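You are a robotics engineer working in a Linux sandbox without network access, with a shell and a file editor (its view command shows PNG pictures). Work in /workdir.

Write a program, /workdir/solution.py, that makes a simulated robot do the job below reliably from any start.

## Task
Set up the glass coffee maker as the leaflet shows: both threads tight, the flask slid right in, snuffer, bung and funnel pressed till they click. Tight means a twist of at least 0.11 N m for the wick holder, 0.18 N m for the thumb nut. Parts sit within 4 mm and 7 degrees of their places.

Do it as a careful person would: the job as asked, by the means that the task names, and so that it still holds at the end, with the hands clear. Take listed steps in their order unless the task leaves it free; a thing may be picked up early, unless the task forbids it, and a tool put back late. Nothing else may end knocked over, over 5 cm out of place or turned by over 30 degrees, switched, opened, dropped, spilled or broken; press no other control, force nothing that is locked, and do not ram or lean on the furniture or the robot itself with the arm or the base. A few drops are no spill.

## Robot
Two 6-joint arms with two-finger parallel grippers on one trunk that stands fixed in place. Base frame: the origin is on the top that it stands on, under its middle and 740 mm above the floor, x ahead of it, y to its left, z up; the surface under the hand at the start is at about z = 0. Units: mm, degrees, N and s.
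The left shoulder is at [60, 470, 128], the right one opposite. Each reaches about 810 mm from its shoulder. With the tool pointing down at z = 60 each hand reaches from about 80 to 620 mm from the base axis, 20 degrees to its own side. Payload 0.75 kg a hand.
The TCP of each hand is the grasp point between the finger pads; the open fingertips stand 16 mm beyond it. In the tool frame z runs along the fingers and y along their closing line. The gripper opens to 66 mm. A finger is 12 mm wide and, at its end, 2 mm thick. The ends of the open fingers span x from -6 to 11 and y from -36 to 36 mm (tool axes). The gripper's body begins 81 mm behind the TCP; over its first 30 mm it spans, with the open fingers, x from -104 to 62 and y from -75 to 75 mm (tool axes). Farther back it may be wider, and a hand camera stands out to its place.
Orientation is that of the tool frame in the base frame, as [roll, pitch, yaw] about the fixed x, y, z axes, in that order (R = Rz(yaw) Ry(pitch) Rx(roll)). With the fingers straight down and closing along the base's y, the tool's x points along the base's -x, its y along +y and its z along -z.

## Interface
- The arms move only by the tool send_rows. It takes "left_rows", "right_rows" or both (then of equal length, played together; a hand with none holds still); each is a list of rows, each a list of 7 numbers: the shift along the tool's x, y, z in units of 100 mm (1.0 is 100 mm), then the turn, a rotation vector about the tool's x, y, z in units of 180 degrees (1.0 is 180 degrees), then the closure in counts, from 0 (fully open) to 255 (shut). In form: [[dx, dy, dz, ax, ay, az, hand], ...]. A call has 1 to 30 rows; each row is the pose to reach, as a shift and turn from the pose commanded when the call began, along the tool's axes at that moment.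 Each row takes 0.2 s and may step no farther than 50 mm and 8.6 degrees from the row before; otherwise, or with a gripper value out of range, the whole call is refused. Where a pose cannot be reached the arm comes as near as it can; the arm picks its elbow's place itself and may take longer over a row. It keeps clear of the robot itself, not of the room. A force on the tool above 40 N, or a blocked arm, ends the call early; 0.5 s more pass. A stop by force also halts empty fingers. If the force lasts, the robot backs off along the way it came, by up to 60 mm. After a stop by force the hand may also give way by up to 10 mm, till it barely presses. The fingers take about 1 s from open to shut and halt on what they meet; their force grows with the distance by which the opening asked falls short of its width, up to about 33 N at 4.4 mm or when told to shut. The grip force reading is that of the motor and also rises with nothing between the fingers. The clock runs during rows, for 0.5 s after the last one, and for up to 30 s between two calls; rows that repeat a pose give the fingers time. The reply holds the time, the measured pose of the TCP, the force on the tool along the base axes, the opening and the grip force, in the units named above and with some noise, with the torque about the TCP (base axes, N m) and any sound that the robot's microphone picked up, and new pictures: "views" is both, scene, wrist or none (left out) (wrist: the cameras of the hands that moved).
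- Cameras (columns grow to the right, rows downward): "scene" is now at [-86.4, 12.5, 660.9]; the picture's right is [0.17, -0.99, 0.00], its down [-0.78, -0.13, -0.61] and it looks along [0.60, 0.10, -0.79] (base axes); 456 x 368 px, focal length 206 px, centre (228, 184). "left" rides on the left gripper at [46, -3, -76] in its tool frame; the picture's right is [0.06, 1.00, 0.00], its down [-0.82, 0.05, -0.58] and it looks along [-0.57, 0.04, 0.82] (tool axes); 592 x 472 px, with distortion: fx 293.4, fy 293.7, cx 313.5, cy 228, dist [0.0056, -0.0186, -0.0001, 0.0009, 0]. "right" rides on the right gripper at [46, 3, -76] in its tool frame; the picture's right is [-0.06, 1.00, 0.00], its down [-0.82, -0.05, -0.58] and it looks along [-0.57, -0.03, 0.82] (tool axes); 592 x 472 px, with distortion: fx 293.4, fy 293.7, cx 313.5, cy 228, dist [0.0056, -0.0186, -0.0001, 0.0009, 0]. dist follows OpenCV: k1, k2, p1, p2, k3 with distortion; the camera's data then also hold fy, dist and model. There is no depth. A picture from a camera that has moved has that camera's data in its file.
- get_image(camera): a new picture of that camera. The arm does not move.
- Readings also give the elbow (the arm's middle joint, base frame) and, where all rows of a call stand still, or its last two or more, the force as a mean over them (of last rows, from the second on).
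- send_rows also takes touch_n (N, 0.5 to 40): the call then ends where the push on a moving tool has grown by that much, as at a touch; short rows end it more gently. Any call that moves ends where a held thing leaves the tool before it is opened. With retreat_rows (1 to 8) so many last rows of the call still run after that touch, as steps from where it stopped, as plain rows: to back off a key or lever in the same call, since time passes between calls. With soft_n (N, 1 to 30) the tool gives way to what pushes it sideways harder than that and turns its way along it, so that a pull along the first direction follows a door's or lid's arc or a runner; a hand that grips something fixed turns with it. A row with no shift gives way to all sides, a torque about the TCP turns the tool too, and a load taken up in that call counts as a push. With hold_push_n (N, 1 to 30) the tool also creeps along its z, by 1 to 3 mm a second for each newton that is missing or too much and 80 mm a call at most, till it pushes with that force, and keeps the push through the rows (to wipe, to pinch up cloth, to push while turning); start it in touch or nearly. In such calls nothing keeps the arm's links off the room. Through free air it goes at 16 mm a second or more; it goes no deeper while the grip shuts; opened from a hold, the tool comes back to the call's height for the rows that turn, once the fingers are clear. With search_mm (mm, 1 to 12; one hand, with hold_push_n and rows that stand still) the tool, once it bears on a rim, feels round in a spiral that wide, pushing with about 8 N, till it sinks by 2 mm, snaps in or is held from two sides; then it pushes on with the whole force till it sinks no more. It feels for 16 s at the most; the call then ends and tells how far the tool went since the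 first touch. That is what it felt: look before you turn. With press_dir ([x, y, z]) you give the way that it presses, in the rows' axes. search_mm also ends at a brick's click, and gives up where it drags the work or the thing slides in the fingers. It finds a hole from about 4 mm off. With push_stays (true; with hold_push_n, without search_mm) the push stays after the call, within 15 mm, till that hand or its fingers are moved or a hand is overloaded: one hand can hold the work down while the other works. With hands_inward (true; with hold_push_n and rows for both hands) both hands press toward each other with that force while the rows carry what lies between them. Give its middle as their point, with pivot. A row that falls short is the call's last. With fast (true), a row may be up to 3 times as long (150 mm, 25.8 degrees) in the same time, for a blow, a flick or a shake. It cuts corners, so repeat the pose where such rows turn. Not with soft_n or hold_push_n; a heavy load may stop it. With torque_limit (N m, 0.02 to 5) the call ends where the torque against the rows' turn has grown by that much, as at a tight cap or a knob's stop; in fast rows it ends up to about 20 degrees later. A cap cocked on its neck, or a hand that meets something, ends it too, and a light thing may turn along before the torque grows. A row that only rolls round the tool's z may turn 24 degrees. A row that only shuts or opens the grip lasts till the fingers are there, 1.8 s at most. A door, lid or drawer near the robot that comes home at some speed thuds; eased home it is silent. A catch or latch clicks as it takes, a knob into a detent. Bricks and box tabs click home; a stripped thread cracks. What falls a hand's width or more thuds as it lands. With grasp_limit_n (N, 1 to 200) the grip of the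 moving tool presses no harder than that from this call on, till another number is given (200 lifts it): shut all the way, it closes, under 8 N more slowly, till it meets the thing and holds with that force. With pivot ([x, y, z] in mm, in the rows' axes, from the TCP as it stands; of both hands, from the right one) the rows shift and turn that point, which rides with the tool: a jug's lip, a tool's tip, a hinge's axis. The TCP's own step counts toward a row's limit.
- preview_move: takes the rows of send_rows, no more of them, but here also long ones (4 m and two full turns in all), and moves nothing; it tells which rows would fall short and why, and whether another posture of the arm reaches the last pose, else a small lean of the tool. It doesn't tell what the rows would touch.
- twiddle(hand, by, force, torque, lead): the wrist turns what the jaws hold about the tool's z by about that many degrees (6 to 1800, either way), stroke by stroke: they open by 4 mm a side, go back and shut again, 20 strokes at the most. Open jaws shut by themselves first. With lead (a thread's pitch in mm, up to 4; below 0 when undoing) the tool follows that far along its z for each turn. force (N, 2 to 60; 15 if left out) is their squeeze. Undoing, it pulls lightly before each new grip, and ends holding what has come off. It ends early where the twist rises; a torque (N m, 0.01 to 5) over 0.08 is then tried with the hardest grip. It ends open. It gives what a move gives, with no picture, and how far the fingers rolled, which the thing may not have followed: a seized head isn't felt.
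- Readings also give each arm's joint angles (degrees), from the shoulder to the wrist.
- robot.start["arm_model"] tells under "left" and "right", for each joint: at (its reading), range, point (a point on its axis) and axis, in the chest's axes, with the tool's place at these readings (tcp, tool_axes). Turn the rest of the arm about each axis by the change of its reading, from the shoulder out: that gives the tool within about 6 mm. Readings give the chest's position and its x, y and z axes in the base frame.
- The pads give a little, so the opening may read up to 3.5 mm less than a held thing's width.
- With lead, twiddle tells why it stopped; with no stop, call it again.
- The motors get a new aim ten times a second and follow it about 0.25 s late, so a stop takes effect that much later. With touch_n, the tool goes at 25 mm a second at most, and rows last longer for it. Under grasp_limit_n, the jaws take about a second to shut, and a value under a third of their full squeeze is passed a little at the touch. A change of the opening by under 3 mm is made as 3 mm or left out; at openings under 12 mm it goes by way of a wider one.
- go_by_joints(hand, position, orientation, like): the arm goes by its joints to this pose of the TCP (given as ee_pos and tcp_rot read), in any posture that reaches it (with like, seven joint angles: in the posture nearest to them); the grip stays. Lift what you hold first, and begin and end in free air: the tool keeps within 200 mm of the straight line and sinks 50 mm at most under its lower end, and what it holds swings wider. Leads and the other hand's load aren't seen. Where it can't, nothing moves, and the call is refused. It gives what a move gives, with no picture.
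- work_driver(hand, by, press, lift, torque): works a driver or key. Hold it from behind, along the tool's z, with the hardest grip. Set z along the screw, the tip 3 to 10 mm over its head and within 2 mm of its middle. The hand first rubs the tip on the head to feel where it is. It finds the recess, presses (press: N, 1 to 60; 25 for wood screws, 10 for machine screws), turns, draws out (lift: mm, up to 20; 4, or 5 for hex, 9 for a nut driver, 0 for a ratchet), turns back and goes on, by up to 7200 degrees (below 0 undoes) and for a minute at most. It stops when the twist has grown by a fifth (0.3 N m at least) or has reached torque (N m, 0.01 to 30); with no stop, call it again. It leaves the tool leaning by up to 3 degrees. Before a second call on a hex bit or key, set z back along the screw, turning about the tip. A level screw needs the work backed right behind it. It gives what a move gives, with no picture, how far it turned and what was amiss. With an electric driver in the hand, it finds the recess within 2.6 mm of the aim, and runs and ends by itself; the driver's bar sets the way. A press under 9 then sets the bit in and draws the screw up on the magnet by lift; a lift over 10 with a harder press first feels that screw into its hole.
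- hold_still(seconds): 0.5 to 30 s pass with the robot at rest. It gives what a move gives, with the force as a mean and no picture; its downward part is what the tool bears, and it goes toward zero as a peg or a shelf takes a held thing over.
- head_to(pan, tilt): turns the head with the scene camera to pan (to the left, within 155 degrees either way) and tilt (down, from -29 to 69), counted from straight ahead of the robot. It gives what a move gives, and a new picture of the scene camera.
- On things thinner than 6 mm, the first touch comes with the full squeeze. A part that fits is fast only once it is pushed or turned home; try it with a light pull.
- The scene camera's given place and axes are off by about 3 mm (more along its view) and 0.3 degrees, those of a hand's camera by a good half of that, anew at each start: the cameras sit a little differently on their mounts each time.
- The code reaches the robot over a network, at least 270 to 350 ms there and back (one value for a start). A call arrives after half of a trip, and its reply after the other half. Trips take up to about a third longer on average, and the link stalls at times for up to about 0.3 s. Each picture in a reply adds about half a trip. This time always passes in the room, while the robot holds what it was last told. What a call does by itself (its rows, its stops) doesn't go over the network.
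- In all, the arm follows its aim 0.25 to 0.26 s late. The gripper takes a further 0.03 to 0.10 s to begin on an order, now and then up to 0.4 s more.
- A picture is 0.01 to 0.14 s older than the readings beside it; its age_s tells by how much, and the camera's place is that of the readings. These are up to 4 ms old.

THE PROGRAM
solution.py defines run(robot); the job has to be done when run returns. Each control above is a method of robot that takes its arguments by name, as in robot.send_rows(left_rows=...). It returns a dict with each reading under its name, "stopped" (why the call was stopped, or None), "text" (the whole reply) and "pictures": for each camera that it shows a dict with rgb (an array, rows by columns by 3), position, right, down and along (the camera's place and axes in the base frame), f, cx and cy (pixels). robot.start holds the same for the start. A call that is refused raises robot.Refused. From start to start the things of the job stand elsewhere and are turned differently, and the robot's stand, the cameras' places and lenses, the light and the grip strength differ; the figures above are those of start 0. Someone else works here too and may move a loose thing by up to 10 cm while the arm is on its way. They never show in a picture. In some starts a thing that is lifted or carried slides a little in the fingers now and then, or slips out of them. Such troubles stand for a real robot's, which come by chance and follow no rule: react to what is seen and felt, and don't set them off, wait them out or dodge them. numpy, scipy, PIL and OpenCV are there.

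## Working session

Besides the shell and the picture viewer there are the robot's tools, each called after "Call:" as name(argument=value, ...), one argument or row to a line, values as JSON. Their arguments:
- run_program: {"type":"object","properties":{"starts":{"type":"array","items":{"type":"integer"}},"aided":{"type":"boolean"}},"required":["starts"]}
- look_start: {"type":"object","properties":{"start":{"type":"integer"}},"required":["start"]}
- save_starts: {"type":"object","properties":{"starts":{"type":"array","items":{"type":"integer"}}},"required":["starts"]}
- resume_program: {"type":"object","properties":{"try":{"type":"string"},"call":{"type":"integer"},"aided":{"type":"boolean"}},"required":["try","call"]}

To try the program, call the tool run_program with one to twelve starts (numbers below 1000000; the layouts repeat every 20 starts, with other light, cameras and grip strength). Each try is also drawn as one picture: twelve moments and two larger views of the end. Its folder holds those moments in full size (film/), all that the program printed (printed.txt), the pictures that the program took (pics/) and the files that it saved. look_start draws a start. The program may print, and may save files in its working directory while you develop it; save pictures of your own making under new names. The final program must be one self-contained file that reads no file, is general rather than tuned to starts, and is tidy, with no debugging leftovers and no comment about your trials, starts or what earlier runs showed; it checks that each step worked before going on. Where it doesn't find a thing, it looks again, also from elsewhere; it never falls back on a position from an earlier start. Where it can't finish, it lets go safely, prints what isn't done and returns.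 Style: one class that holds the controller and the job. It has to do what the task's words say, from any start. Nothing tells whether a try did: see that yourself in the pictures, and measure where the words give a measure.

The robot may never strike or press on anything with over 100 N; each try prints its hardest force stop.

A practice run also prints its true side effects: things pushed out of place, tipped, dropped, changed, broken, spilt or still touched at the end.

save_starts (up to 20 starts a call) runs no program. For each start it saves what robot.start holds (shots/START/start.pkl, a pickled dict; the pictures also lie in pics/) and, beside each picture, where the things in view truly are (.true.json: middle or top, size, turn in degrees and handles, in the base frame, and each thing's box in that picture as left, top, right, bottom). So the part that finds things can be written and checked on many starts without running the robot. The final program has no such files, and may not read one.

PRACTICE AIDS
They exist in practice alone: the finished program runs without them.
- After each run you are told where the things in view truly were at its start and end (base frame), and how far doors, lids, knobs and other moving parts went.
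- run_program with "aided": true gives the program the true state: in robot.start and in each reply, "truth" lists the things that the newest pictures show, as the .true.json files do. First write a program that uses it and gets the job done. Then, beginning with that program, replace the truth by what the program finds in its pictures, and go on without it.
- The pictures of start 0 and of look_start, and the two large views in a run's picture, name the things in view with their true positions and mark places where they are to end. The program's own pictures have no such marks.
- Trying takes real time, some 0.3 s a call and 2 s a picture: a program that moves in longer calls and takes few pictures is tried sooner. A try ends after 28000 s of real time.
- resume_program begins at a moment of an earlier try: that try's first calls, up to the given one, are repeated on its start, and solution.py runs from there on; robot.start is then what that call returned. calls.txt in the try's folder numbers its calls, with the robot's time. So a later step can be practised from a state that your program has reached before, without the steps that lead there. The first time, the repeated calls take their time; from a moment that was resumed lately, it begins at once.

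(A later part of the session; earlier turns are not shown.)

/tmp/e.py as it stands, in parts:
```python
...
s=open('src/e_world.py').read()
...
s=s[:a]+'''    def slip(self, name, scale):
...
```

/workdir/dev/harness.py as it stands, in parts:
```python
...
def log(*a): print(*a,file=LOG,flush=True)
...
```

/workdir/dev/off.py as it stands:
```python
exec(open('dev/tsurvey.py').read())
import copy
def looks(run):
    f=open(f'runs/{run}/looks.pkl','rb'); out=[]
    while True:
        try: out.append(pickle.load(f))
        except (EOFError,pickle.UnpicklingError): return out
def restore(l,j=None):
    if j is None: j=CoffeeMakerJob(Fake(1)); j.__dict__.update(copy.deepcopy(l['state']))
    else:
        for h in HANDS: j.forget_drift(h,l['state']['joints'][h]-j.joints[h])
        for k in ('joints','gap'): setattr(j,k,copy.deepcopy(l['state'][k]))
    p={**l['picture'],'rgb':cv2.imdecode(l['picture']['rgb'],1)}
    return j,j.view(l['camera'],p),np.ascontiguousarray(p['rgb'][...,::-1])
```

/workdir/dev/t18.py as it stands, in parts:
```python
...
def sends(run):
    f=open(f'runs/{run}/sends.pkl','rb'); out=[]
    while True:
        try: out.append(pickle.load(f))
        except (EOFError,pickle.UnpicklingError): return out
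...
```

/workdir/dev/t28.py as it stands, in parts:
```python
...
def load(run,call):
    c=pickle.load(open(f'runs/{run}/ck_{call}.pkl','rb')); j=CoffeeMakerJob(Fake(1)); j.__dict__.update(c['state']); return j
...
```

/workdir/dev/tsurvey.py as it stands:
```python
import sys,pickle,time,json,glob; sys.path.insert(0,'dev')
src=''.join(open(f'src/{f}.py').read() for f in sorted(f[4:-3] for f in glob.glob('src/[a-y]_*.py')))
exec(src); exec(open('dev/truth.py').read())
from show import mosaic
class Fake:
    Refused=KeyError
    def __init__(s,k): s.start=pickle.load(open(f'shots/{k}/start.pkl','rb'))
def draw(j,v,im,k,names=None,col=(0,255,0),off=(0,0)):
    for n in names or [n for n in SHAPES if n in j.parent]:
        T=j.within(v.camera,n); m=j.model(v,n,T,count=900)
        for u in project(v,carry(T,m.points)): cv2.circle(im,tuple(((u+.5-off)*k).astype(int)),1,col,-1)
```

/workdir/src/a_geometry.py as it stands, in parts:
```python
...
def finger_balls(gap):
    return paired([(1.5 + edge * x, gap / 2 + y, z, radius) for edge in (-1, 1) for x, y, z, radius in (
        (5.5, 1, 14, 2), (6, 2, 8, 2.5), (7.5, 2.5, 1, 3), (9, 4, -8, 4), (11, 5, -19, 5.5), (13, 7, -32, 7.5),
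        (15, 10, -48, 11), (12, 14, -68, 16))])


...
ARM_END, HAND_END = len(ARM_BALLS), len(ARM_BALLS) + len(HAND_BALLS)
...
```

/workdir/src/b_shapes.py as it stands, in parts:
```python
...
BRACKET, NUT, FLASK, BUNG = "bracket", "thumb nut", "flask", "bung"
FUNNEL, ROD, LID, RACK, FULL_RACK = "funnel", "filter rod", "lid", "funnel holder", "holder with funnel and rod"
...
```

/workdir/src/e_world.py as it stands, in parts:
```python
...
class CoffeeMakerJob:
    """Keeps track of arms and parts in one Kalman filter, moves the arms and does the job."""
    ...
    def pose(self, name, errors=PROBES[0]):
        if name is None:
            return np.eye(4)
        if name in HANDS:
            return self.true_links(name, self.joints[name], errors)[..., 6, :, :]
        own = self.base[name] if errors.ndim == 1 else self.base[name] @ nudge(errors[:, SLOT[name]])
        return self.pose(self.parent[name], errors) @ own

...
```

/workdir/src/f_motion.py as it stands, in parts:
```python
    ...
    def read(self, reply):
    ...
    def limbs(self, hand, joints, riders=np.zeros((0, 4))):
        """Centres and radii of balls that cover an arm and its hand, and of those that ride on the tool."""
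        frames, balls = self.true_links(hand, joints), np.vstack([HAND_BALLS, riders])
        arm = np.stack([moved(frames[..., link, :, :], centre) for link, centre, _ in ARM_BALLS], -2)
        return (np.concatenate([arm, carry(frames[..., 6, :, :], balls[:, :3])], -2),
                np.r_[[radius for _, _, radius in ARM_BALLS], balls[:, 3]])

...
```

```bash
cd /workdir && W=170 ./lg 055_start111 196 232 "lost|funnel|flask|bung|lid|thumb|bracket|filter" | head -70
```

```text
196 t514 fetch/pick/feed/inch r n2 p[ 367.8 -291.3 31.6] F[-0.8 0.8 2.2] T[-0.07 0.01 -0.04] g41.6
197 t515 fetch/pick/feed/inch r n2 p[ 367.8 -291.2 28.2] F[0.2 0.2 1.6] T[-0.02 0.03 0.01] g41.6
198 t516 fetch/pick/feed/inch r n2 p[ 367.9 -292.3 25. ] F[0.9 0.6 1.3] T[0.01 0.07 0. ] g41.6
199 t518 fetch/pick/feed/inch r n2 p[ 368. -291.7 21.4] F[1.3 0.5 1.6] T[0.01 0.06 0.04] g41.6
200 t519 fetch/pick/shut_on/grip r n1 p[ 368. -292.1 21.2] F[2.2 0.5 5.7] T[ 0.02 0.05 -0.02] g16.9
201 t522 fetch/pick/glide r n10 p[ 368.5 -291.1 62.1] F[ 0.7 0.5 -0.4] T[-0.06 0.02 -0.03] g16.9
202 LOOK 42 right fetch/pick/check_load
 snuffer ok n64 fit0.91 ev21 chi0 d108 mv[ 0.1 -0.4 1.2 -0.5 0.1 -0. ] err[6.7 2.5 0.7] tilt 0.2/0
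203 t528 install/fetch r n20 p[159.5 -3.7 101.9] F[0.9 3.2 0.9] T[ 0.01 -0.01 -0.05] g16.9
 went right chart[ 78. 483. -23. -55. -0. -9.] cost 20 cpu 0.1
204 LOOK 43 right <module>/install/check_load
 stand ok n313 fit0.71 ev31 chi5 d189 mv[0.6 0.4 0.3 0.1 0.2 0.6] err[ 4.3 0.9 -1.2] tilt 0.2/0 yaw 0.6
 burner ok n148 fit0.75 ev28 chi3 d183 mv[ 0.3 0. 0.4 0.8 -0.9 -0.1] err[4.8 1.4 0. ] tilt 0.4/0
 wick holder ok n149 fit0.64 ev12 chi0 d158 mv[ 0. 0.1 -0.2 -0.3 -0.2 -0. ] err[4.7 1.4 0. ] tilt 0.5/0
 snuffer ok n64 fit0.84 ev11 chi0 d108 mv[ 0. -0.1 0.4 0.2 -0.2 -0. ] err[5.1 2. 0.1] tilt 0.6/1
205 t535 line_up/watch/peer l n25 p[184.9 125.4 138.6] F[ 0. 0. -1.] T[-0.05 -0.01 0.03] g66.0
 went left chart[-69. 369. 17. -36. 0. 45.] cost 29 cpu 0.1
206 LOOK 44 left line_up/watch/peer
 stand ok n254 fit0.79 ev30 chi6 d276 mv[-3.5 -0.5 1.1 0.1 -0.1 0. ] err[ 2.6 0.9 -1.2] tilt 0.2/0 yaw 0.8
 burner ok n99 fit0.80 ev38 chi1 d272 mv[ 0.2 -0.3 -0.6 0.1 0.4 -0.1] err[3.2 1.4 0. ] tilt 0.4/0
 wick holder ok n145 fit0.70 ev31 chi2 d263 mv[-3.2 4.1 -2.7 0.6 -0. -0. ] err[3. 1.4 0. ] tilt 0.5/0
 snuffer ok n26 fit0.68 ev8 chi2 d236 mv[ 0.1 -1.8 1.3 -13.8 3.1 0. ] SLID3 err[3.9 1.8 0.8] tilt 13.4/1
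207 t540 insert/line_up/glide r n9 p[155.9 -6.1 87.9] F[1.3 5.3 0.2] T[-0.07 0.05 -0.02] g16.9
208 t541 insert/line_up/feed/inch r n2 p[156.9 -6.8 86.8] F[-0.9 -0.4 2.7] T[-0.05 0.08 -0.02] g16.9
209 t542 insert/line_up/feed/inch r n2 p[156.9 -6.5 85.8] F[-0.3 -0.2 1.7] T[-0.03 0.06 -0.01] g16.9
210 t543 insert/line_up/feed/inch r n2 p[157.6 -7.9 81.3] F[-0.6 1. 1.4] T[-0.05 0.04 0. ] g16.9
211 t545 insert/line_up/feed/inch r n2 p[157. -7.8 79.8] F[-0.7 -4.9 0.5] T[-0.05 -0.04 -0.05] g16.9
212 LOOK 45 right install/insert/line_up
 stand ok n222 fit0.71 ev26 chi4 d164 mv[ 0.3 -0.1 0.1 -0.1 0.3 0.3] err[ 2.2 0.7 -1.3] tilt 0.2/0 yaw 0.9
 burner ok n207 fit0.71 ev42 chi0 d158 mv[-0. -0.1 0.3 0.2 0.2 0. ] err[ 2.7 1.2 -0. ] tilt 0.4/0
 wick holder ok n157 fit0.67 ev25 chi2 d136 mv[-0.1 -0.3 -1.4 0.8 -0.5 0. ] err[ 2.6 1.2 -0.1] tilt 0.3/0
 snuffer ok n83 fit0.63 ev30 chi14 d121 mv[ 2.2 7.7 -11.9 -24.7 9.8 0.1] SLID3 err[ 14.1 5.7 -11. ] tilt 25.7/15
213 LOOK 46 left install/insert/line_up
 stand ok n217 fit0.79 ev24 chi3 d276 mv[ 0.2 0.5 -0.3 0.2 -0.1 -0.1] err[ 2.2 0.8 -1.3] tilt 0.2/0 yaw 1.0
 burner ok n99 fit0.77 ev37 chi3 d272 mv[-0.4 -0. -0.5 0. 0.5 -0.2] err[ 2.6 1.4 -0. ] tilt 0.3/0
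 wick holder ok n105 fit0.68 ev32 chi1 d260 mv[-1.5 1.8 -1.5 0.2 0.2 0.1] err[ 2.5 1.3 -0.1] tilt 0.3/0
 snuffer ok n32 fit0.60 ev15 chi5 d253 mv[ -2.5 -15.3 -3.9 -8.4 1.1 -0.7] SLID3 err[ 1.4 0.6 -7.8] tilt 33.9/15
214 t554 line_up/watch/peer l n22 p[198.7 -6.5 90.3] F[ 0.5 -1.4 0. ] T[ 0.05 0.02 -0.09] g66.0
 went left chart[ -72. 492. -31. -108. 0. 55.] cost 7 cpu 0.2
215 LOOK 47 left line_up/watch/peer
 stand ok n175 fit0.67 ev18 chi2 d176 mv[ 0.3 -1.2 0.8 0. 0.2 -0.1] err[ 2.1 0.3 -1.2] tilt 0.2/0 yaw 1.0
 burner ok n163 fit0.80 ev38 chi3 d172 mv[ 0.8 0.8 0. 0.3 -0.2 -0. ] err[ 2.7 1. -0.1] tilt 0.4/0
 wick holder ok n188 fit0.69 ev31 chi1 d157 mv[-0.9 -1.2 0.5 -0.2 0.2 0. ] err[ 2.5 1.1 -0.1] tilt 0.4/0
 snuffer NO n73 fit0.34 ev14 chi6 d156 mv[-2.6 -0.4 0.2 -0.9 6.4 2.2] err[ 2.1 0. -7.2] tilt 33.9/15
 misfit snuffer [ 0.23 6.19 -6.81] lean 34.3 doubt 1.86
216 t560 insert/line_up/glide r n16 p[166.3 -8.3 98.4] F[4.9 2.4 2.1] T[-0.42 0.53 0.14] g16.9
217 t561 insert/line_up/feed/inch r n2 p[157.4 -8.9 96.7] F[ 5.3 -2.7 3.2] T[-0.37 0.5 0.34] g16.9
218 t562 insert/line_up/feed/inch r n2 p[155.2 -7.7 95.2] F[5.3 0.1 4.5] T[-0.45 0.54 0.27] g16.9
219 t564 insert/line_up/feed/inch r n2 p[154. -7.3 94.8] F[5.4 4.6 4. ] T[-0.45 0.56 0.19] g16.9
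220 t565 insert/line_up/feed/inch r n2 p[152.4 -7.9 92.8] F[5.9 5.7 3.2] T[-0.43 0.51 0.18] g16.9
221 t566 insert/line_up/feed/inch r n2 p[151.7 -8.2 89.9] F[ 4.3 -0.4 4.3] T[-0.34 0.54 0.33] g16.9
222 t568 insert/line_up/feed/inch r n2 p[151.3 -8.1 89.4] F[5.4 1.8 4.9] T[-0.46 0.56 0.25] g16.9
223 t569 insert/line_up/feed/inch r n2 p[152.5 -7.5 86.7] F[5.4 2.2 4.6] T[-0.51 0.58 0.29] g16.9
224 LOOK 48 right install/insert/line_up
 stand NO n242 fit0.11 ev-8 chi2 d152 mv[-0. 0.7 -0.6 0.1 -0.2 -0. ] err[15.1 38.6 -8.2] tilt 0.1/6 yaw 36.9
 burner NO n192 fit0.12 ev-15 chi0 d147 mv[ 0.4 -0.1 -0.2 -0.4 -0. -0.1] err[-0.4 43.1 -9.1] tilt 0.4/6
 wick holder NO n289 fit0.13 ev-3 chi9 d127 mv[-0.8 1.9 -0.8 -0.4 -1.1 0.1] err[ 1.5 44.1 -9.1] tilt 0.4/6
 snuffer ok n72 fit0.51 ev20 chi10 d107 mv[-2.6 0.4 5.9 -5.9 4.9 2.9] SLID1 err[ 6.9 4. -1.6] tilt 6.7/49
 burner NO n191 fit0.12 ev-14 chi1 d147 mv[ 0.3 -0.5 0.1 -0.2 0.2 -0. ] err[-0.4 43.1 -9.1] tilt 0.4/6
 wick holder NO n290 fit0.17 ev-3 chi5 d127 mv[-0.9 1.9 -0. 1.2 -0.1 -0.2] err[ 1.5 44.1 -9.1] tilt 0.4/6
 snuffer ok n79 fit0.44 ev21 chi16 d107 mv[-2.2 0.7 5.6 -5. -2.3 2.9] err[ 6.7 4.8 -2. ] tilt 4.8/49
 stand NO n244 fit0.10 ev-7 chi2 d151 mv[-0.1 0.1 0.5 -0.1 -0.2 0. ] err[15.1 38.6 -8.2] tilt 0.1/6 yaw 36.9
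 wick holder NO n290 fit0.16 ev-4 chi5 d126 mv[-0.5 2.3 0.9 0.4 0.1 -0.2] err[ 1.5 44.1 -9.1] tilt 0.4/6
 snuffer ok n80 fit0.44 ev22 chi19 d108 mv[-1.7 1.3 5.4 -3.9 -7.3 1.6] err[ 6.7 5. -2.1] tilt 7.4/49
 stand NO n245 fit0.10 ev-8 chi3 d151 mv[-0. 0.2 0.6 -0.2 -0.2 0. ] err[15.1 38.6 -8.2] tilt 0.1/6 yaw 36.9
 burner NO n193 fit0.13 ev-15 chi1 d146 mv[-0.3 -0.4 0.6 -0.1 -0.1 -0. ] err[-0.4 43.1 -9.1] tilt 0.4/6
225 LOOK 49 left install/insert/line_up
 stand NO n257 fit0.22 ev-5 chi5 d176 mv[ 0.5 -0. 0.2 0. 0.1 -0. ] err[14.1 41.6 -7.2] tilt 0.2/6 yaw 38.9
 burner NO n158 fit0.15 ev-15 chi1 d174 mv[-0.3 -0.5 -0.5 0.4 -0.4 0. ] err[-1.4 47.1 -9.1] tilt 0.4/6
 wick holder NO n233 fit0.16 ev-17 chi4 d163 mv[ 1.6 2.5 -1.3 -0.5 0.8 0.2] err[ 0.5 47. -8.2] tilt 0.4/6
```

View /workdir/runs/055_start111/film.png

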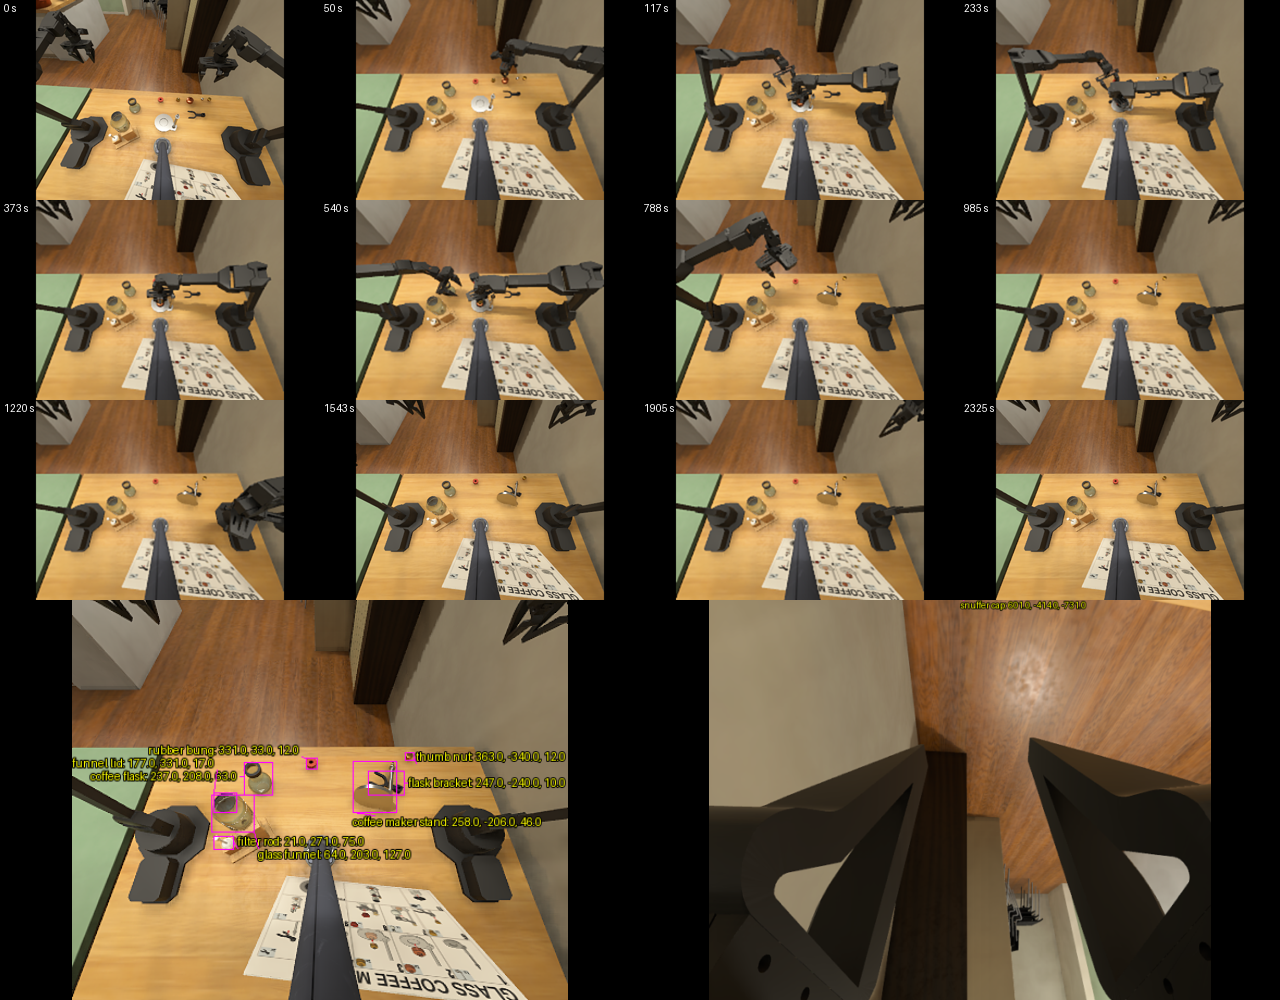

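```bash
cd /workdir && cat > dev/t57.py <<'P'
"""SLID events: which camera, real or not"""
import sys,re,glob
for a in sys.argv[1:]:
    for f in sorted(glob.glob(f'runs/{a}_start*/log.txt')):
        hand=None; last={}
        for l in open(f):
            m=re.match(r'(\d+) LOOK \d+ (\w+) (\S+)',l)
            if m: call,cam,where=m.groups()
            m=re.match(r'\d+ t\d+ \S*shut_on/grip (\w)',l)
            if m: hand=m[1]
            m=re.match(r'\s+(.{13})ok n(\d+) fit(\S+) ev(\S+).*?(SLID\d)? err\[(.*)\] tilt (\S+)/(\S+)',l)
            if m:
                n=m[1].strip(); now=(m[6].split(),abs(float(m[7])-float(m[8])))
                if m[5]: print(f[5:-8].replace('_start','_'),call,n[:6],'own' if cam[0]==hand else 'OTHER',where.split('/')[-1],m[5],'n'+m[2],m[3],'ev'+m[4],'err',*last.get(n,([],0))[0],f'({last.get(n,(0,0))[1]:.0f}) ->',*now[0],f'({now[1]:.0f})')
                last[n]=now
P
python3 dev/t57.py 049 050 051 052 055 | cut -c1-130; grep -n "stopped\|leant" runs/055_start100/log.txt | cut -c1-220 | head
```

```text
050_10 931 funnel own check_load SLID3 n274 0.40 ev16 err -2.5 0.5 -0.9 (0) -> -0.8 -0.1 -1. (1)
050_10 940 funnel own line_up SLID1 n273 0.46 ev14 err -1.6 1.2 0.5 (0) -> -1.4 0.8 0.4 (1)
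050_12 610 funnel own line_up SLID3 n246 0.53 ev8 err 9.7 -2.3 0.5 (1) -> 9.4 -2.5 0.2 (0)
050_14 590 funnel own check_load SLID1 n209 0.38 ev2 err -0.3 0.3 -0.7 (0) -> 1. -1.9 -0.4 (3)
050_14 592 funnel own check_load SLID3 n211 0.40 ev9 err 1. -1.9 -0.4 (3) -> 2.7 -0.8 -1.3 (0)
050_14 637 funnel own insert SLID1 n198 0.42 ev8 err 2.8 0.4 -0.2 (0) -> 2.2 0.2 -0. (0)
050_15 639 funnel own check_load SLID1 n217 0.48 ev4 err 1.2 2.5 -0.8 (0) -> -0.1 -0.7 -0.2 (2)
050_15 641 funnel own check_load SLID1 n245 0.57 ev17 err -0.1 -0.7 -0.2 (2) -> 1.2 0.9 -1.5 (0)
050_16 216 snuffe OTHER insert SLID3 n40 0.79 ev7 err 4.2 0.3 0.6 (1) -> 4.7 0.2 -1.9 (3)
050_16 580 funnel own check_load SLID3 n214 0.47 ev3 err 1.7 2. -0.7 (0) -> -0.3 2.3 -1.6 (1)
050_16 593 funnel OTHER peer SLID1 n278 0.44 ev4 err -0.6 -0.5 -0.8 (1) -> 2.4 -1.5 -1.2 (2)
050_16 599 funnel OTHER line_up SLID1 n287 0.49 ev4 err 0.1 -1.8 0.2 (2) -> 3.5 -1.9 -0.5 (0)
050_16 602 funnel own line_up SLID1 n224 0.51 ev9 err 3.5 -1.9 -0.5 (0) -> 2.3 1.3 -1.5 (0)
050_17 203 snuffe OTHER peer SLID3 n27 0.78 ev9 err 2.4 0. 0.2 (1) -> 3.3 0.5 -0.2 (4)
050_17 608 funnel own check_load SLID1 n237 0.50 ev15 err 6.7 -0.6 -0.4 (0) -> 5.6 0.3 -1. (0)
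050_3 218 snuffe OTHER line_up SLID3 n44 0.68 ev3 err 2.4 -0.5 1.2 (2) -> 2.2 0. 1.2 (0)
050_3 234 snuffe OTHER insert SLID3 n53 0.77 ev7 err 1.7 -0.4 0. (0) -> 2. -0.9 -1.5 (5)
050_3 509 flask own line_up SLID1 n339 0.62 ev28 err 2.3 -0.8 0.3 (0) -> 2. -0.2 0.1 (0)
051_1 578 funnel own check_load SLID1 n230 0.53 ev8 err -0.6 -0.9 -1.2 (0) -> -1.5 -0.6 -2.3 (0)
051_11 590 funnel own check_load SLID1 n244 0.43 ev11 err -1. -1.2 -1. (0) -> 1.1 0.3 -1.7 (0)
051_11 597 funnel own line_up SLID1 n247 0.45 ev13 err 0.5 1.9 -2. (2) -> 1.7 0.4 -1.2 (0)
051_19 51 burner OTHER line_up SLID1 n156 0.69 ev20 err 4. -0.7 0.3 (0) -> 3.7 -0.9 0.6 (0)
051_19 620 funnel OTHER peer SLID1 n272 0.53 ev17 err 4.4 0.6 0.5 (0) -> 4.6 -1.6 0.1 (1)
051_19 625 funnel own line_up SLID1 n201 0.46 ev12 err 4.6 -1.6 0.1 (1) -> 4.5 -1.1 -0.4 (1)
051_19 641 funnel own insert SLID3 n215 0.50 ev11 err 3.9 -0.5 -0.1 (1) -> 3. -0.6 -0.4 (0)
051_3 220 snuffe OTHER insert SLID3 n51 0.65 ev8 err 0.3 -0.8 -0.3 (1) -> 0.7 -0.6 -2.1 (1)
051_5 651 funnel own insert SLID3 n202 0.49 ev13 err 3.1 0.7 -0.3 (0) -> 3.4 0.1 -0.2 (0)
051_6 595 funnel own check_load SLID1 n243 0.53 ev7 err 2.2 1.1 -0.8 (0) -> 3. 0.7 -1. (0)
051_6 609 funnel OTHER peer SLID1 n292 0.53 ev9 err 6.2 2.7 -0.6 (1) -> 5. 0.7 0.5 (1)
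051_9 573 funnel own check_load SLID1 n231 0.42 ev11 err 3.9 0.3 -0.5 (1) -> 4.5 -2.8 -1.6 (1)
055_100 412 snuffe own check_load SLID1 n70 0.81 ev22 err 9.1 5.2 -0.2 (0) -> 8.4 3.8 1.4 (1)
055_100 1366 filter own insert SLID1 n227 0.58 ev19 err 6.8 4.9 -0.1 (0) -> 8.7 2.2 -1.6 (2)
055_100 1367 filter OTHER insert SLID1 n193 0.60 ev15 err 8.7 2.2 -1.6 (2) -> 6.3 3.2 -0.1 (0)
055_101 650 funnel own insert SLID1 n248 0.46 ev12 err -2.7 1.6 0.5 (0) -> -2.3 -0.1 -0.5 (0)
055_108 603 funnel own check_load SLID1 n267 0.44 ev11 err -6.2 0.1 -1. (0) -> -6.2 -1.3 -0.9 (1)
055_108 615 funnel own line_up SLID1 n243 0.47 ev14 err -5.2 0.2 -0.7 (2) -> -7.6 -0.9 -1. (0)
055_110 74 wick h OTHER line_up SLID1 n48 0.90 ev8 err -3.7 0.1 -0.1 (0) -> -3.5 0.1 0.8 (0)
055_110 1012 funnel own check_load SLID3 n275 0.53 ev17 err -1.8 -1.1 -1. (0) -> -2.4 -0.2 -0.5 (0)
055_111 206 snuffe OTHER peer SLID3 n26 0.68 ev8 err 5.1 2. 0.1 (0) -> 3.9 1.8 0.8 (12)
055_111 212 snuffe own line_up SLID3 n83 0.63 ev30 err 3.9 1.8 0.8 (12) -> 14.1 5.7 -11. (11)
055_111 213 snuffe OTHER line_up SLID3 n32 0.60 ev15 err 14.1 5.7 -11. (11) -> 1.4 0.6 -7.8 (19)
055_111 224 snuffe own line_up SLID1 n72 0.51 ev20 err 1.4 0.6 -7.8 (19) -> 6.9 4. -1.6 (42)
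055_111 225 snuffe OTHER line_up SLID3 n115 0.46 ev17 err 6.7 5. -2.1 (42) -> 5.4 3.4 2.1 (29)
055_111 329 snuffe own peer SLID1 n147 0.40 ev9 err 5.3 2.7 3.2 (2) -> -406.5 33.2 997.3 (61)
055_111 445 snuffe own peer SLID3 n216 0.66 ev18 err -406.5 33.2 997.3 (61) -> -275. -30. 1002.8 (68)
1029:   ~ stopped in row 6 (right hand): the force on the tool passed its limit at 56 N (the readings are from after the stop); the commanded pose is now the measured one
1039:   ~ stopped in row 18 (right hand): the force on the tool passed its limit at 46 N (the readings are from after the stop); the commanded pose is now the measured one
1137:   ~ stopped in row 8 (left hand): the force on the tool passed its limit at 40 N (the readings are from after the stop); the commanded pose is now the measured one
```

```bash
cd /workdir && sed -n '985,1045p;1120,1140p' runs/055_start100/log.txt | grep -v -E "^      (stand|burner|flask|funnel|lid|bung|thumb|bracket|filter|lost|twist)" | sed -E 's/(_run_module_as_main|_run_code|go_to_best|follow)\///g; s/ +/ /g' | cut -c1-170
```

```text
485 t1033 seek/overlook/peer/drive l n30 p[466.5 81.7 190.8] F[ 4.8 -6.5 0.5] T[-0.04 0.06 0.09] g65.9
486 t1035 seek/overlook/peer/drive l n5 p[467.1 79.5 189. ] F[ 1.3 -1.8 0.3] T[0.01 0.09 0. ] g65.9
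 went left chart[ -43. 564. 57. -137. 0. -45.] cost 4 cpu 0.1
487 LOOK 81 left seek/overlook/peer
 wick holder ok n86 fit0.88 ev41 chi3 d234 mv[ 0.2 0.5 5. 0.3 -0.3 0.1] err[6. 4. 0.1] tilt 0.3/0
 snuffer ok n67 fit0.90 ev49 chi2 d229 mv[-0.6 -0.5 -5.1 -0.8 1. -0. ] err[6.1 4. 0.6] tilt 0.3/0
488 t1040 seek/overlook/peer/drive l n12 p[575.4 151.2 126.5] F[-0.5 0.7 0.6] T[ 0.02 -0.02 0. ] g65.9
 went left chart[ -31. 607. -3. -149. 0. -35.] cost 10 cpu 0.0
489 LOOK 82 left seek/overlook/peer
 wick holder ok n59 fit0.82 ev20 chi0 d230 mv[-0.3 -0.1 -0.2 0.1 0.1 -0. ] err[6. 4. 0.1] tilt 0.2/0
 snuffer ok n39 fit0.72 ev17 chi2 d215 mv[ 1.3 -1.2 2.1 -1.3 -0.8 0. ] err[6.1 4. 0.7] tilt 0.4/0
=== bring_near lid call 489 t1040 wall 1395 cpu 258
490 t1050 seek/haunts/park/drive l n30 p[395.5 403.4 393.8] F[ 3.6 -0.5 3.4] T[ 0.01 0.02 -0.07] g65.9
491 t1052 seek/haunts/park/drive l n7 p[382.2 410.5 407.7] F[ 0.1 -0.4 0.3] T[0.03 0.09 0.04] g65.9
 went left chart[-10. 330. 280. 0. 0. 20.] cost 0 cpu 0.1
492 LOOK 83 scene bring_near/seek/haunts
 wick holder ok n35 fit0.76 ev1 chi0 d848 mv[ 7.9 -1.7 -8.9 -0. -0.5 0.2] err[6. 4.1 0.1] tilt 0.3/0
 snuffer ok n44 fit0.75 ev13 chi1 d815 mv[-1.7 5.8 7.6 -2.9 -0. -0. ] err[6.1 4. 0.6] tilt 0.4/0
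493 t1061 seek/overlook/peer/drive r n30 p[-141.5 -435.1 241. ] F[-2.7 2.2 1.3] T[ 0.01 -0.09 0.05] g65.9
494 t1063 seek/overlook/peer/drive r n4 p[-141.7 -435.4 240.8] F[ 0.2 -0.8 -0.9] T[-0.04 0.02 0.05] g65.9
 went right chart[170. 216. 110. -95. 0. -45.] cost 18 cpu 0.1
495 LOOK 84 right seek/overlook/peer
496 t1066 seek/overlook/peer/drive r n30 p[-163.6 -397.7 255.9] F[5.2 0.9 1.5] T[ 0.13 0.43 -0.25] g65.9 
 ~ stops so far: 1, the hardest at 56 N 
 ~ stopped in row 6 (right hand): the force on the tool passed its limit at 56 N (the readings are from after the stop); the commanded pose is now the measured one
497 t1073 seek/overlook/peer/drive r n30 p[-101.5 -400.5 159.8] F[-0.7 0.9 1.3] T[-0.05 -0.1 -0.02] g65.9 
 ~ stops so far: 1, the hardest at 56 N
498 t1076 seek/overlook/peer/drive r n11 p[ -99.1 -422.2 116.3] F[-1.4 0.5 -1.3] T[ 0. 0.04 -0.04] g65.9 
 ~ stops so far: 1, the hardest at 56 N
 went right chart[162. 176. -16. 123. 0. 45.] cost 21 cpu 0.5
499 LOOK 85 right seek/overlook/peer
500 t1082 seek/overlook/peer/drive r n30 p[-118.9 -423.1 167.4] F[ 1.8 -0.2 -0.8] T[-0.1 0.16 -0.14] g65.9 
 ~ stops so far: 2, the hardest at 56 N 
 ~ stopped in row 18 (right hand): the force on the tool passed its limit at 46 N (the readings are from after the stop); the commanded pose is now the measured one
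501 t1089 seek/overlook/peer/drive r n28 p[ -92. -422.7 167.6] F[ 0.4 0.7 -1.1] T[ 0.02 -0.03 -0.01] g65.9 
 ~ stops so far: 2, the hardest at 56 N
 went right chart[162. 170. 36. -72. 0. -45.] cost 4 cpu 0.2
502 LOOK 86 right seek/overlook/peer
503 t1092 seek/overlook/peer/drive r n10 p[-126.7 -366.8 167.7] F[-0.4 -1. -1.4] T[ 0.1 -0.04 -0.03] g65.9 
 went right chart[108. 379. 52. 147. 0. -35.] cost 5 cpu 2.0
533 LOOK 99 right seek/overlook/peer
534 t1225 seek/overlook/peer/drive r n12 p[ -13.5 -132.9 161.6] F[-0.7 0.2 -1.1] T[0. 0.01 0. ] g65.9 
 ~ stops so far: 2, the hardest at 56 N
 went right chart[105. 352. 36. 135. 0. -45.] cost 3 cpu 0.0
535 LOOK 100 right seek/overlook/peer
536 t1234 seek/overlook/park/drive r n30 p[ 307.6 -253.7 340.6] F[5.4 4.3 3.9] T[-0.06 0. 0.05] g65.9 
 ~ stops so far: 2, the hardest at 56 N
537 t1239 seek/overlook/park/drive r n21 p[ 375.8 -416.1 400.6] F[-0.4 0.8 -0.8] T[ 0.03 -0.07 -0.01] g65.9 
 ~ stops so far: 2, the hardest at 56 N
 went right chart[ 10. 330. 280. 0. 0. 20.] cost 0 cpu 0.7
538 t1248 seek/overlook/peer/drive l n30 p[-26.5 151. 305.2] F[-1.3 -0.9 2.3] T[0.04 0.04 0.06] g65.9 
 ~ stops so far: 2, the hardest at 56 N
539 t1250 seek/overlook/peer/drive l n14 p[-99.3 72. 248.1] F[-1. -3. 0.7] T[-0.03 -0.06 0.02] g65.9 
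 ~ stops so far: 3, the hardest at 56 N 
 ~ stopped in row 8 (left hand): the force on the tool passed its limit at 40 N (the readings are from after the stop); the commanded pose is now the measured one
540 t1255 seek/overlook/peer/drive l n17 p[ -5.6 119. 169.2] F[ 0.5 -0.9 -0.3] T[-0.01 -0.01 -0.06] g65.9 
 ~ stops so far: 3, the hardest at 56 N
 went left chart[-100. 357. 39. -155. 0. -45.] cost 6 cpu 0.0
```

```bash
cd /workdir && awk '/^[0-9]+ /{c=$1} c>=470 && c<=607 && /^===|^!!!|lost|  lid |LOOK.*scene/{print c": "$0}' runs/055_start100/log.txt | sed -E 's/ +/ /g' | cut -c1-130 | awk '{k=$0; sub(/^[0-9]+: /,"",k); if(k!=p)print; p=k}' | head -30; grep -c . /dev/null; grep -n "  lid " runs/055_start100/log.txt | head -8 | cut -c1-140; sed -n 100,238p src/a_geometry.py | sed -n 1,75p
```

```text
470: lost ['lid', 'thumb nut'] found []
472: === bring_near thumb nut call 472 t986 wall 1343 cpu 245
474: 474 LOOK 76 scene bring_near/seek/haunts
474: lost ['lid', 'thumb nut'] found []
476: lost ['lid', 'thumb nut'] found ['thumb nut']
476: === bring_near bung call 476 t1000 wall 1356 cpu 249
480: lost ['lid'] found []
482: lost ['bung', 'lid'] found []
482: !!! the bung is not where it was ['step', 'bring_near', 'pick', 'confirm']
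482: === bring_near bung call 482 t1017 wall 1368 cpu 251
484: 484 LOOK 80 scene bring_near/seek/haunts
484: lost ['bung', 'lid'] found []
487: lost ['bung', 'lid'] found ['bung']
489: === bring_near lid call 489 t1040 wall 1395 cpu 258
492: 492 LOOK 83 scene bring_near/seek/haunts
492: lost ['lid'] found []
607: lid ok n93 fit0.72 ev27 chi0 d377 mv[-0.2 -0.1 0.7 -0.1 -0.1 -0. ] err[ 4.2 5.7 -0.3] tilt 0.0/0
607: lost ['lid'] found ['lid']
607: === install bracket call 607 t1476 wall 1836 cpu 374
0
1391:      lid          ok n93 fit0.72 ev27 chi0 d377 mv[-0.2 -0.1  0.7 -0.1 -0.1 -0. ] err[ 4.2  5.7 -0.3] tilt 0.0/0
2892:      lid          ok n156 fit0.74 ev48 chi1 d327 mv[-1.4 -0.2  0.6 -0.1  0.1  0.2] err[ 3.9  6.3 -0.2] tilt 0.0/0
2899:      lid          ok n144 fit0.71 ev35 chi1 d291 mv[-0.9 -0.4  0.7 -0.2 -0.1  0. ] err[ 3.7  6.2 -0.2] tilt 0.0/0
2918:      lid          ok n161 fit0.74 ev43 chi3 d300 mv[ 0.7 -1.3  1.7 -0.1 -0.1 -0.2] err[ 3.8  6.2 -0.2] tilt 0.0/0
3069:      lid          ok n46 fit0.83 ev31 chi0 d1031 mv[-0.3 -0.6  1.2  0.4 -0.3 -0.2] err[ 4.   6.1 -0.2] tilt 0.0/0
3083:      lid          ok n152 fit0.78 ev51 chi1 d340 mv[ 0.1 -1.2  0.3 -0.1  0.1 -0. ] err[ 3.9  6.  -0.2] tilt 0.0/0
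3624:      lid          ok n150 fit0.90 ev29 chi1 d160 mv[-0.8 -0.5  0.7 -0.2  0.1  0. ] err[ 3.4  6.1 -0.1] tilt 0.1/0
3628:      lid          ok n256 fit0.83 ev41 chi2 d122 mv[-0.9 -0.5  0.5 -0.1  0.   0.1] err[ 3.2  6.  -0.1] tilt 0.1/0
def wrap(degrees):
    return (np.asarray(degrees) + 180) % 360 - 180


def norm(vectors):
    return np.linalg.norm(vectors, axis=-1)


def unit(vectors):
    return vectors / np.maximum(norm(vectors), 1e-9)[..., None]


inv = np.linalg.inv


# -------------------------------------------------------------------- arm

HANDS = ("left", "right")
OTHER = {"left": "right", "right": "left"}
UPPER_ARM = np.array([59.55, 0.0, 300.0])
FOREARM, HAND_LENGTH = 300.0, 199.8
JOINT_AXES = (Z, Y, Y, Z, Y, Z)
JOINT_OFFSETS = shift([(0, 0, 0), (0, 0, 0), UPPER_ARM, (0, 0, FOREARM), (0, 0, 0), (0, 0, 0)])
JOINT_LOW = np.array([-140.0, -60, 14, -170, 12, -170])
JOINT_HIGH = np.array([140.0, 66, 170, 170, 122, 170])
JOINT_EFFORT = np.array([1.0, 1.0, 0.8, 0.5, 0.5, 0.3])
LINK_WEIGHTS = ((1, 7.8, (42, 0, 210)), (2, 7.4, (0, 0, 165)), (5, 9.3, (-6, 0, 90)))
FRICTION = np.array([0.31, 0.21, 0.25, 0.08, 0.1, 0.27])
LOAD_FRICTION = np.array([0.0, 0.07, 0.06, 0, 0, 0])
LEAST_TURN = np.array([0.25, 0.08, 0.08, 0, 0, 0.4])
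SAG = np.array([0.0, 0.15, 0.15, 1.3, 0.6, 0.0])
COMPLIANCE = np.degrees(1 / np.array([43.0, 265, 227, 20, 37.1, 22]))
CHART_SCALE = np.array([6.0, 1, 1, 1.2, 3, 3])
WIDEST = 66.0
PAD = shift(0, 0, 8)


def links(shoulder, joints):
    """The frames after each joint and, last, that of the tool."""
    frames = [shift(shoulder)]
    for k, axis in enumerate(JOINT_AXES):
        frames.append(frames[-1] @ JOINT_OFFSETS[k] @ spin(axis, joints[..., k]))
    return np.stack(frames[1:] + [frames[-1] @ shift(0, 0, HAND_LENGTH)], -3)


def twists(frames):
    """Per joint, the motion (shift at the origin, turn) that one radian of it gives."""
    axes = np.stack([frames[..., k, :3, axis] for k, axis in enumerate(JOINT_AXES)], -2)
    return np.concatenate([np.cross(frames[..., :6, :3, 3], axes), axes], -1)


def joint_torques(frames, point, force):
    """The torques (N m) that a force at a point exerts on the joints."""
    wrench = np.concatenate([np.broadcast_to(force, point.shape), np.cross(point, force)], -1)
    return (twists(frames) @ wrench[..., None])[..., 0] / 1000


def own_weight(joints):
    frames = links(np.zeros(3), joints)
    return sum(joint_torques(frames, moved(frames[..., link, :, :], centre), -weight * UP)
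               * (np.arange(6) <= link) for link, weight, centre in LINK_WEIGHTS)


def friction(joints):
    """How far the joints trail their orders."""
    return FRICTION + LOAD_FRICTION * np.abs(own_weight(joints))


def inverse(shoulder, pose):
    """The joints for a tool pose, elbow up and wrist bent forward."""
    wrist = pose[..., :3, 3] - HAND_LENGTH * pose[..., :3, 2] - shoulder
    upper, crank = norm(UPPER_ARM), np.arctan2(UPPER_ARM[0], UPPER_ARM[2])
    bend = np.arccos(np.clip((norm(wrist) ** 2 - upper ** 2 - FOREARM ** 2) / (2 * upper * FOREARM), -1, 1))
    lean = (np.arctan2(norm(wrist[..., :2]), wrist[..., 2]) - crank
            - np.arctan2(FOREARM * np.sin(bend), upper + FOREARM * np.cos(bend)))
```

```bash
cd /workdir && cat dev/v.py | head -12; python3 - <<'P'
exec(open('dev/off.py').read())
L={l['call']:l for l in looks('055_start100')}
ims=[]
for c in (4,492):
    j,v,im=restore(L[c]); ims.append(cv2.resize(im,None,fx=1.5,fy=1.5))
    print(c,{n:j.pose(n)[:3,3].round().tolist() for n in (LID,NUT,BUNG,FLASK)},j.lost,j.table[:,3],j.sides)
cv2.imwrite('pics/a.png',np.hstack(ims))
P
```

```text
"""v.py NAME RUN:look ... : crop round NAME, plain and with the fitted model (green ok / red not)"""
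exec(open('dev/off.py').read())
def nth(run,n,C={}):
    if run not in C: C[run]=looks(run)
    return [l for l in C[run] if l["call"]>=n][0]
def crop(j,v,im,name,size=380,flip=True):
    T=j.within(v.camera,name); px=project(v,carry(T,HULLS[name])); px=np.clip(px,0,[591,471]); c=(px.min(0)+px.max(0))/2; w=int(min(max(np.ptp(px,axis=0).max()*1.25,70),470))
    o=np.clip(c-w/2,0,[im.shape[1]-w,im.shape[0]-w]).astype(int); k=size/w
    a=cv2.resize(im[o[1]:o[1]+w,o[0]:o[0]+w],(size,size),interpolation=cv2.INTER_CUBIC); b=a.copy(); j.last=None; ok=j.sight(v,name); txt=str(ok)
    if j.last:
        f,m=j.last[:2]; P=carry(f.pose,m.points); u=project(v,P); sh=cells_of(v,P)[1]; N=m.normals@f.pose[:3,:3].T; off,con=find_edges(v,u,unit(N[:,:2]),2)
        q=con**2/(con**2+.035**2)/(1+(off/.7)**2); txt+=f' {f.fit:.2f}'
4 {'lid': [0.0, 0.0, -5000.0], 'thumb nut': [0.0, 0.0, -5000.0], 'bung': [0.0, 0.0, -5000.0], 'flask': [0.0, 0.0, -5000.0]} {'lid', 'wick holder', 'bung', 'bracket', 'flask', 'stand', 'burner', 'funnel holder', 'snuffer', 'thumb nut'} [340.  50. 340. 380.] (-560, 560)
492 {'lid': [-0.0, -0.0, -5000.0], 'thumb nut': [462.0, -349.0, 0.0], 'bung': [629.0, 155.0, 0.0], 'flask': [531.0, 271.0, -0.0]} {'lid'} [660. 220. 570. 670.] [-570.  660.]
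```

View /workdir/pics/a.png

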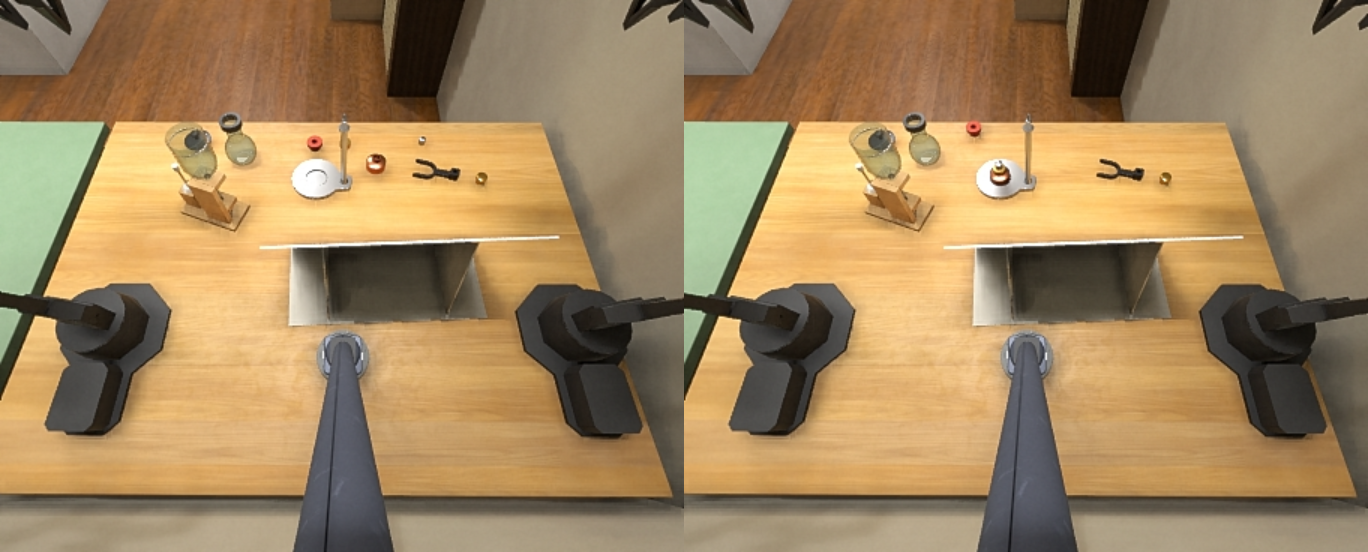

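```bash
cd /workdir && cat dev/t1.py | head -12; python3 - <<'P'
exec(open('dev/off.py').read())
j,v,im=restore([l for l in looks('055_start100') if l['call']==492][0])
f=open('runs/055_start100/sends.pkl','rb')
while True:
    try: s=pickle.load(f)
    except EOFError: break
    if 493<=s['call']<=545:
        path=np.vstack([s['o0'],s['orders']]); c,r=j.limbs(s['hand'],s['q1'][None],finger_balls(66)); c2,_=j.limbs(s['hand'],path,finger_balls(66))
        m=(c2[...,0]-r)
        if s['stopped'] or m.min()<-190: print(s['call'],s['hand'],bool(s['stopped']),'rear at end',(c[0,:,0]-r).min().round(),'along path',m.min().round(),'ball',m.min(0).argmin(),ARM_END,HAND_END)
import collections
rear=collections.defaultdict(list)
for r in sorted(glob.glob('runs/05[0-5]_start*/ck_6.pkl')):
    t=pickle.load(open(r,'rb'))['state']['table']; rear[int(r.split('start')[1].split('/')[0])%20].append(int(-t[t[:,0].argmin(),3]))
print(dict(sorted(rear.items())))
P
```

```text
exec(open('dev/tsurvey.py').read())
ims=[]
for s in map(int,sys.argv[1:]):
    t0=time.time(); f=Fake(s); j=CoffeeMakerJob(f); v=j.view('scene',f.start['pictures']['scene']); j.survey_table(v)
    im=np.ascontiguousarray(f.start['pictures']['scene']['rgb'][...,::-1])
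    P=plan_points(); into=inv(j.pose(v.camera)); c,sh=cells_of(v,carry(into,P))
    plan=im[c]*(0.4+0.6*sh[...,None]); plan=plan.astype(np.uint8)
    plan[np.abs(beyond(j.table,P))<4]=(0,255,0)
    if j.leaflet: plan[np.abs(beyond(j.leaflet,P))<4]=(0,0,255)
    for fn in glob.glob(f'shots/{s}/pics/000_scene.true.json'):
        for t in json.load(open(fn))['things']:
            if t['name']=='leaflet':
494 right False rear at end -213.0 along path -213.0 ball 37 19 44
496 right True rear at end -242.0 along path -279.0 ball 28 19 44
498 right False rear at end -203.0 along path -266.0 ball 28 19 44
500 right True rear at end -248.0 along path -260.0 ball 31 19 44
501 right False rear at end -181.0 along path -251.0 ball 31 19 44
503 right False rear at end -196.0 along path -197.0 ball 37 19 44
505 right False rear at end -181.0 along path -197.0 ball 37 19 44
507 right False rear at end -206.0 along path -209.0 ball 37 19 44
509 right False rear at end -180.0 along path -207.0 ball 37 19 44
515 right False rear at end -223.0 along path -223.0 ball 31 19 44
518 right False rear at end -76.0 along path -222.0 ball 28 19 44
539 left True rear at end -256.0 along path -278.0 ball 28 19 44
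540 left False rear at end -94.0 along path -254.0 ball 28 19 44
{0: [-214, -224, -229, -219], 1: [-399, -399, -399, -129], 2: [-399, -399, -399], 3: [-399, -399, -399], 4: [-224, -219], 5: [-399, -399, -399, -399], 6: [-399, -399, -399], 7: [-399, -399, -399, -399], 8: [-399, -399, -399, -399], 9: [-399, -399, -129, -399], 10: [-224, -219], 11: [-399, -399, -399], 12: [-399], 13: [-399, -399], 14: [-399, -399], 15: [-399, -399], 16: [-399], 17: [-69], 18: [-399, -399], 19: [-399, -399]}
```

```bash
cd /workdir && python3 - <<'P'
exec(open('dev/off.py').read())
j=CoffeeMakerJob(Fake(1))
for r in sorted(glob.glob('runs/05[15]_start*')):
    f=open(r+'/sends.pkl','rb'); best=(0,); far=(0,)
    while True:
        try: s=pickle.load(f)
        except Exception: break
        if len(s['orders'])<8: continue
        c,rad=j.limbs(s['hand'],s['orders'],finger_balls(66)); m=c[...,0]-rad
        best=min(best,(round(m.min()),s['call'],int(m.min(0).argmin()))); far=max(far,(round((c[...,0]+rad).max()),s['call']))
    print(r[5:].replace('_start','_'),best,far,end=' | ')
P
sed -n 195,238p src/a_geometry.py
```

```text
051_0 (-64, 539, 8) (679, 393) | 051_1 (-100, 662, 8) (535, 10) | 051_11 (-160, 653, 25) (507, 7) | 051_14 (-154, 639, 25) (496, 34) | 051_18 (-125, 276, 8) (548, 180) | 051_19 (-152, 712, 25) (513, 9) | 051_3 (-131, 245, 8) (522, 26) | 051_5 (-165, 672, 8) (573, 54) | 051_6 (-126, 599, 8) (526, 12) | 051_7 (-106, 830, 8) (529, 302) | 051_8 (-99, 714, 25) (520, 269) | 051_9 (-164, 629, 25) (524, 275) | 055_100 (-284, 539, 28) (716, 1197) | 055_101 (-132, 661, 8) (526, 10) | 055_102 (-77, 2, 8) (526, 7) | 055_103 (-122, 665, 8) (530, 10) | 055_104 (-128, 901, 8) (667, 86) | 055_105 (-165, 709, 8) (616, 53) | 055_106 (-96, 802, 25) (528, 7) | 055_107 (-105, 899, 8) (529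, 375) | 055_108 (-106, 769, 25) (519, 222) | 055_109 (-83, 280, 8) (520, 191) | 055_110 (-128, 1069, 8) (671, 968) | 055_111 (-392, 551, 19) (560, 190) | 
def unchart(shoulder, charted):
    azimuth, radius, z, heading, bank, tilt = np.moveaxis(charted, -1, 0)
    return (shift(shoulder) @ spin(Z, azimuth) @ shift(np.stack([radius, 0 * z, z], -1))
            @ spin(Z, heading) @ spin(X, bank) @ spin(Y, 180 - tilt))


def hand_pose(point, heading, tilt):
    """The tool with its pads at a point, closing level; tilt swings the fingers from straight down toward heading."""
    return shift(point) @ spin(Z, heading) @ spin(Y, 180 - np.asarray(tilt, float)) @ inv(PAD)


def paired(balls):
    """Balls (x, y, z, radius) and their mirror images across y."""
    balls = np.array(balls, float)
    return np.vstack([balls, balls * [1, -1, 1, 1]])


def finger_balls(gap):
    return paired([(1.5 + edge * x, gap / 2 + y, z, radius) for edge in (-1, 1) for x, y, z, radius in (
        (5.5, 1, 14, 2), (6, 2, 8, 2.5), (7.5, 2.5, 1, 3), (9, 4, -8, 4), (11, 5, -19, 5.5), (13, 7, -32, 7.5),
        (15, 10, -48, 11), (12, 14, -68, 16))])


def finger_slices(gap):
    """The corners of convex pieces that make up the fingers."""
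    cuts = [[(3 + edge * width, gap / 2 + y, z) for edge in (-1, 1) for y in (0, thickness)]
            for z, width, thickness in FINGER_CUTS]
    pieces = np.array([near + far for near, far in zip(cuts, cuts[1:])])
    return np.vstack([pieces, pieces * [1, -1, 1]])


FINGER_CUTS = ((16, 6, 2), (6, 8.5, 4.6), (-10, 12, 8.7), (-28, 17, 13.3), (-42, 23, 17), (-46, 22, 42), (-72, 22, 42))
HAND_BALLS = np.vstack([
    [(48, 0, -80, 15), (28, 0, -88, 13), (0, 0, -100, 22), (-45, 0, -125, 20), (0, 0, -130, 36), (0, 0, -165, 34),
     (0, 0, -200, 38)],
    paired([(-72, 8, -120, 19), (-92, 12, -104, 20), (-102, 12, -122, 19)]),
    paired([(x, y, -96, 15) for x in (-8, 8) for y in (20, 42, 63)])])
ARM_BALLS = ([(1, (0, 0, z), 32) for z in range(60, 271, 30)] + [(1, (0, 0, 300), 42), (2, (0, 0, 0), 45)]
             + [(2, (0, 0, z), 30 if z < 150 else 36) for z in range(30, 271, 30)])
ARM_END, HAND_END = len(ARM_BALLS), len(ARM_BALLS) + len(HAND_BALLS)
FIXED_BALLS = np.vstack([
    paired([(60, 470, 10, 112), (60, 470, 110, 85), (-50, 470, 10, 68), (-100, 470, 10, 68), (-145, 470, 10, 68)]),
    [(0, 0, 20, 54)] + [(-0.25 * z, 0, z, 19) for z in range(60, 560, 12)]])
```

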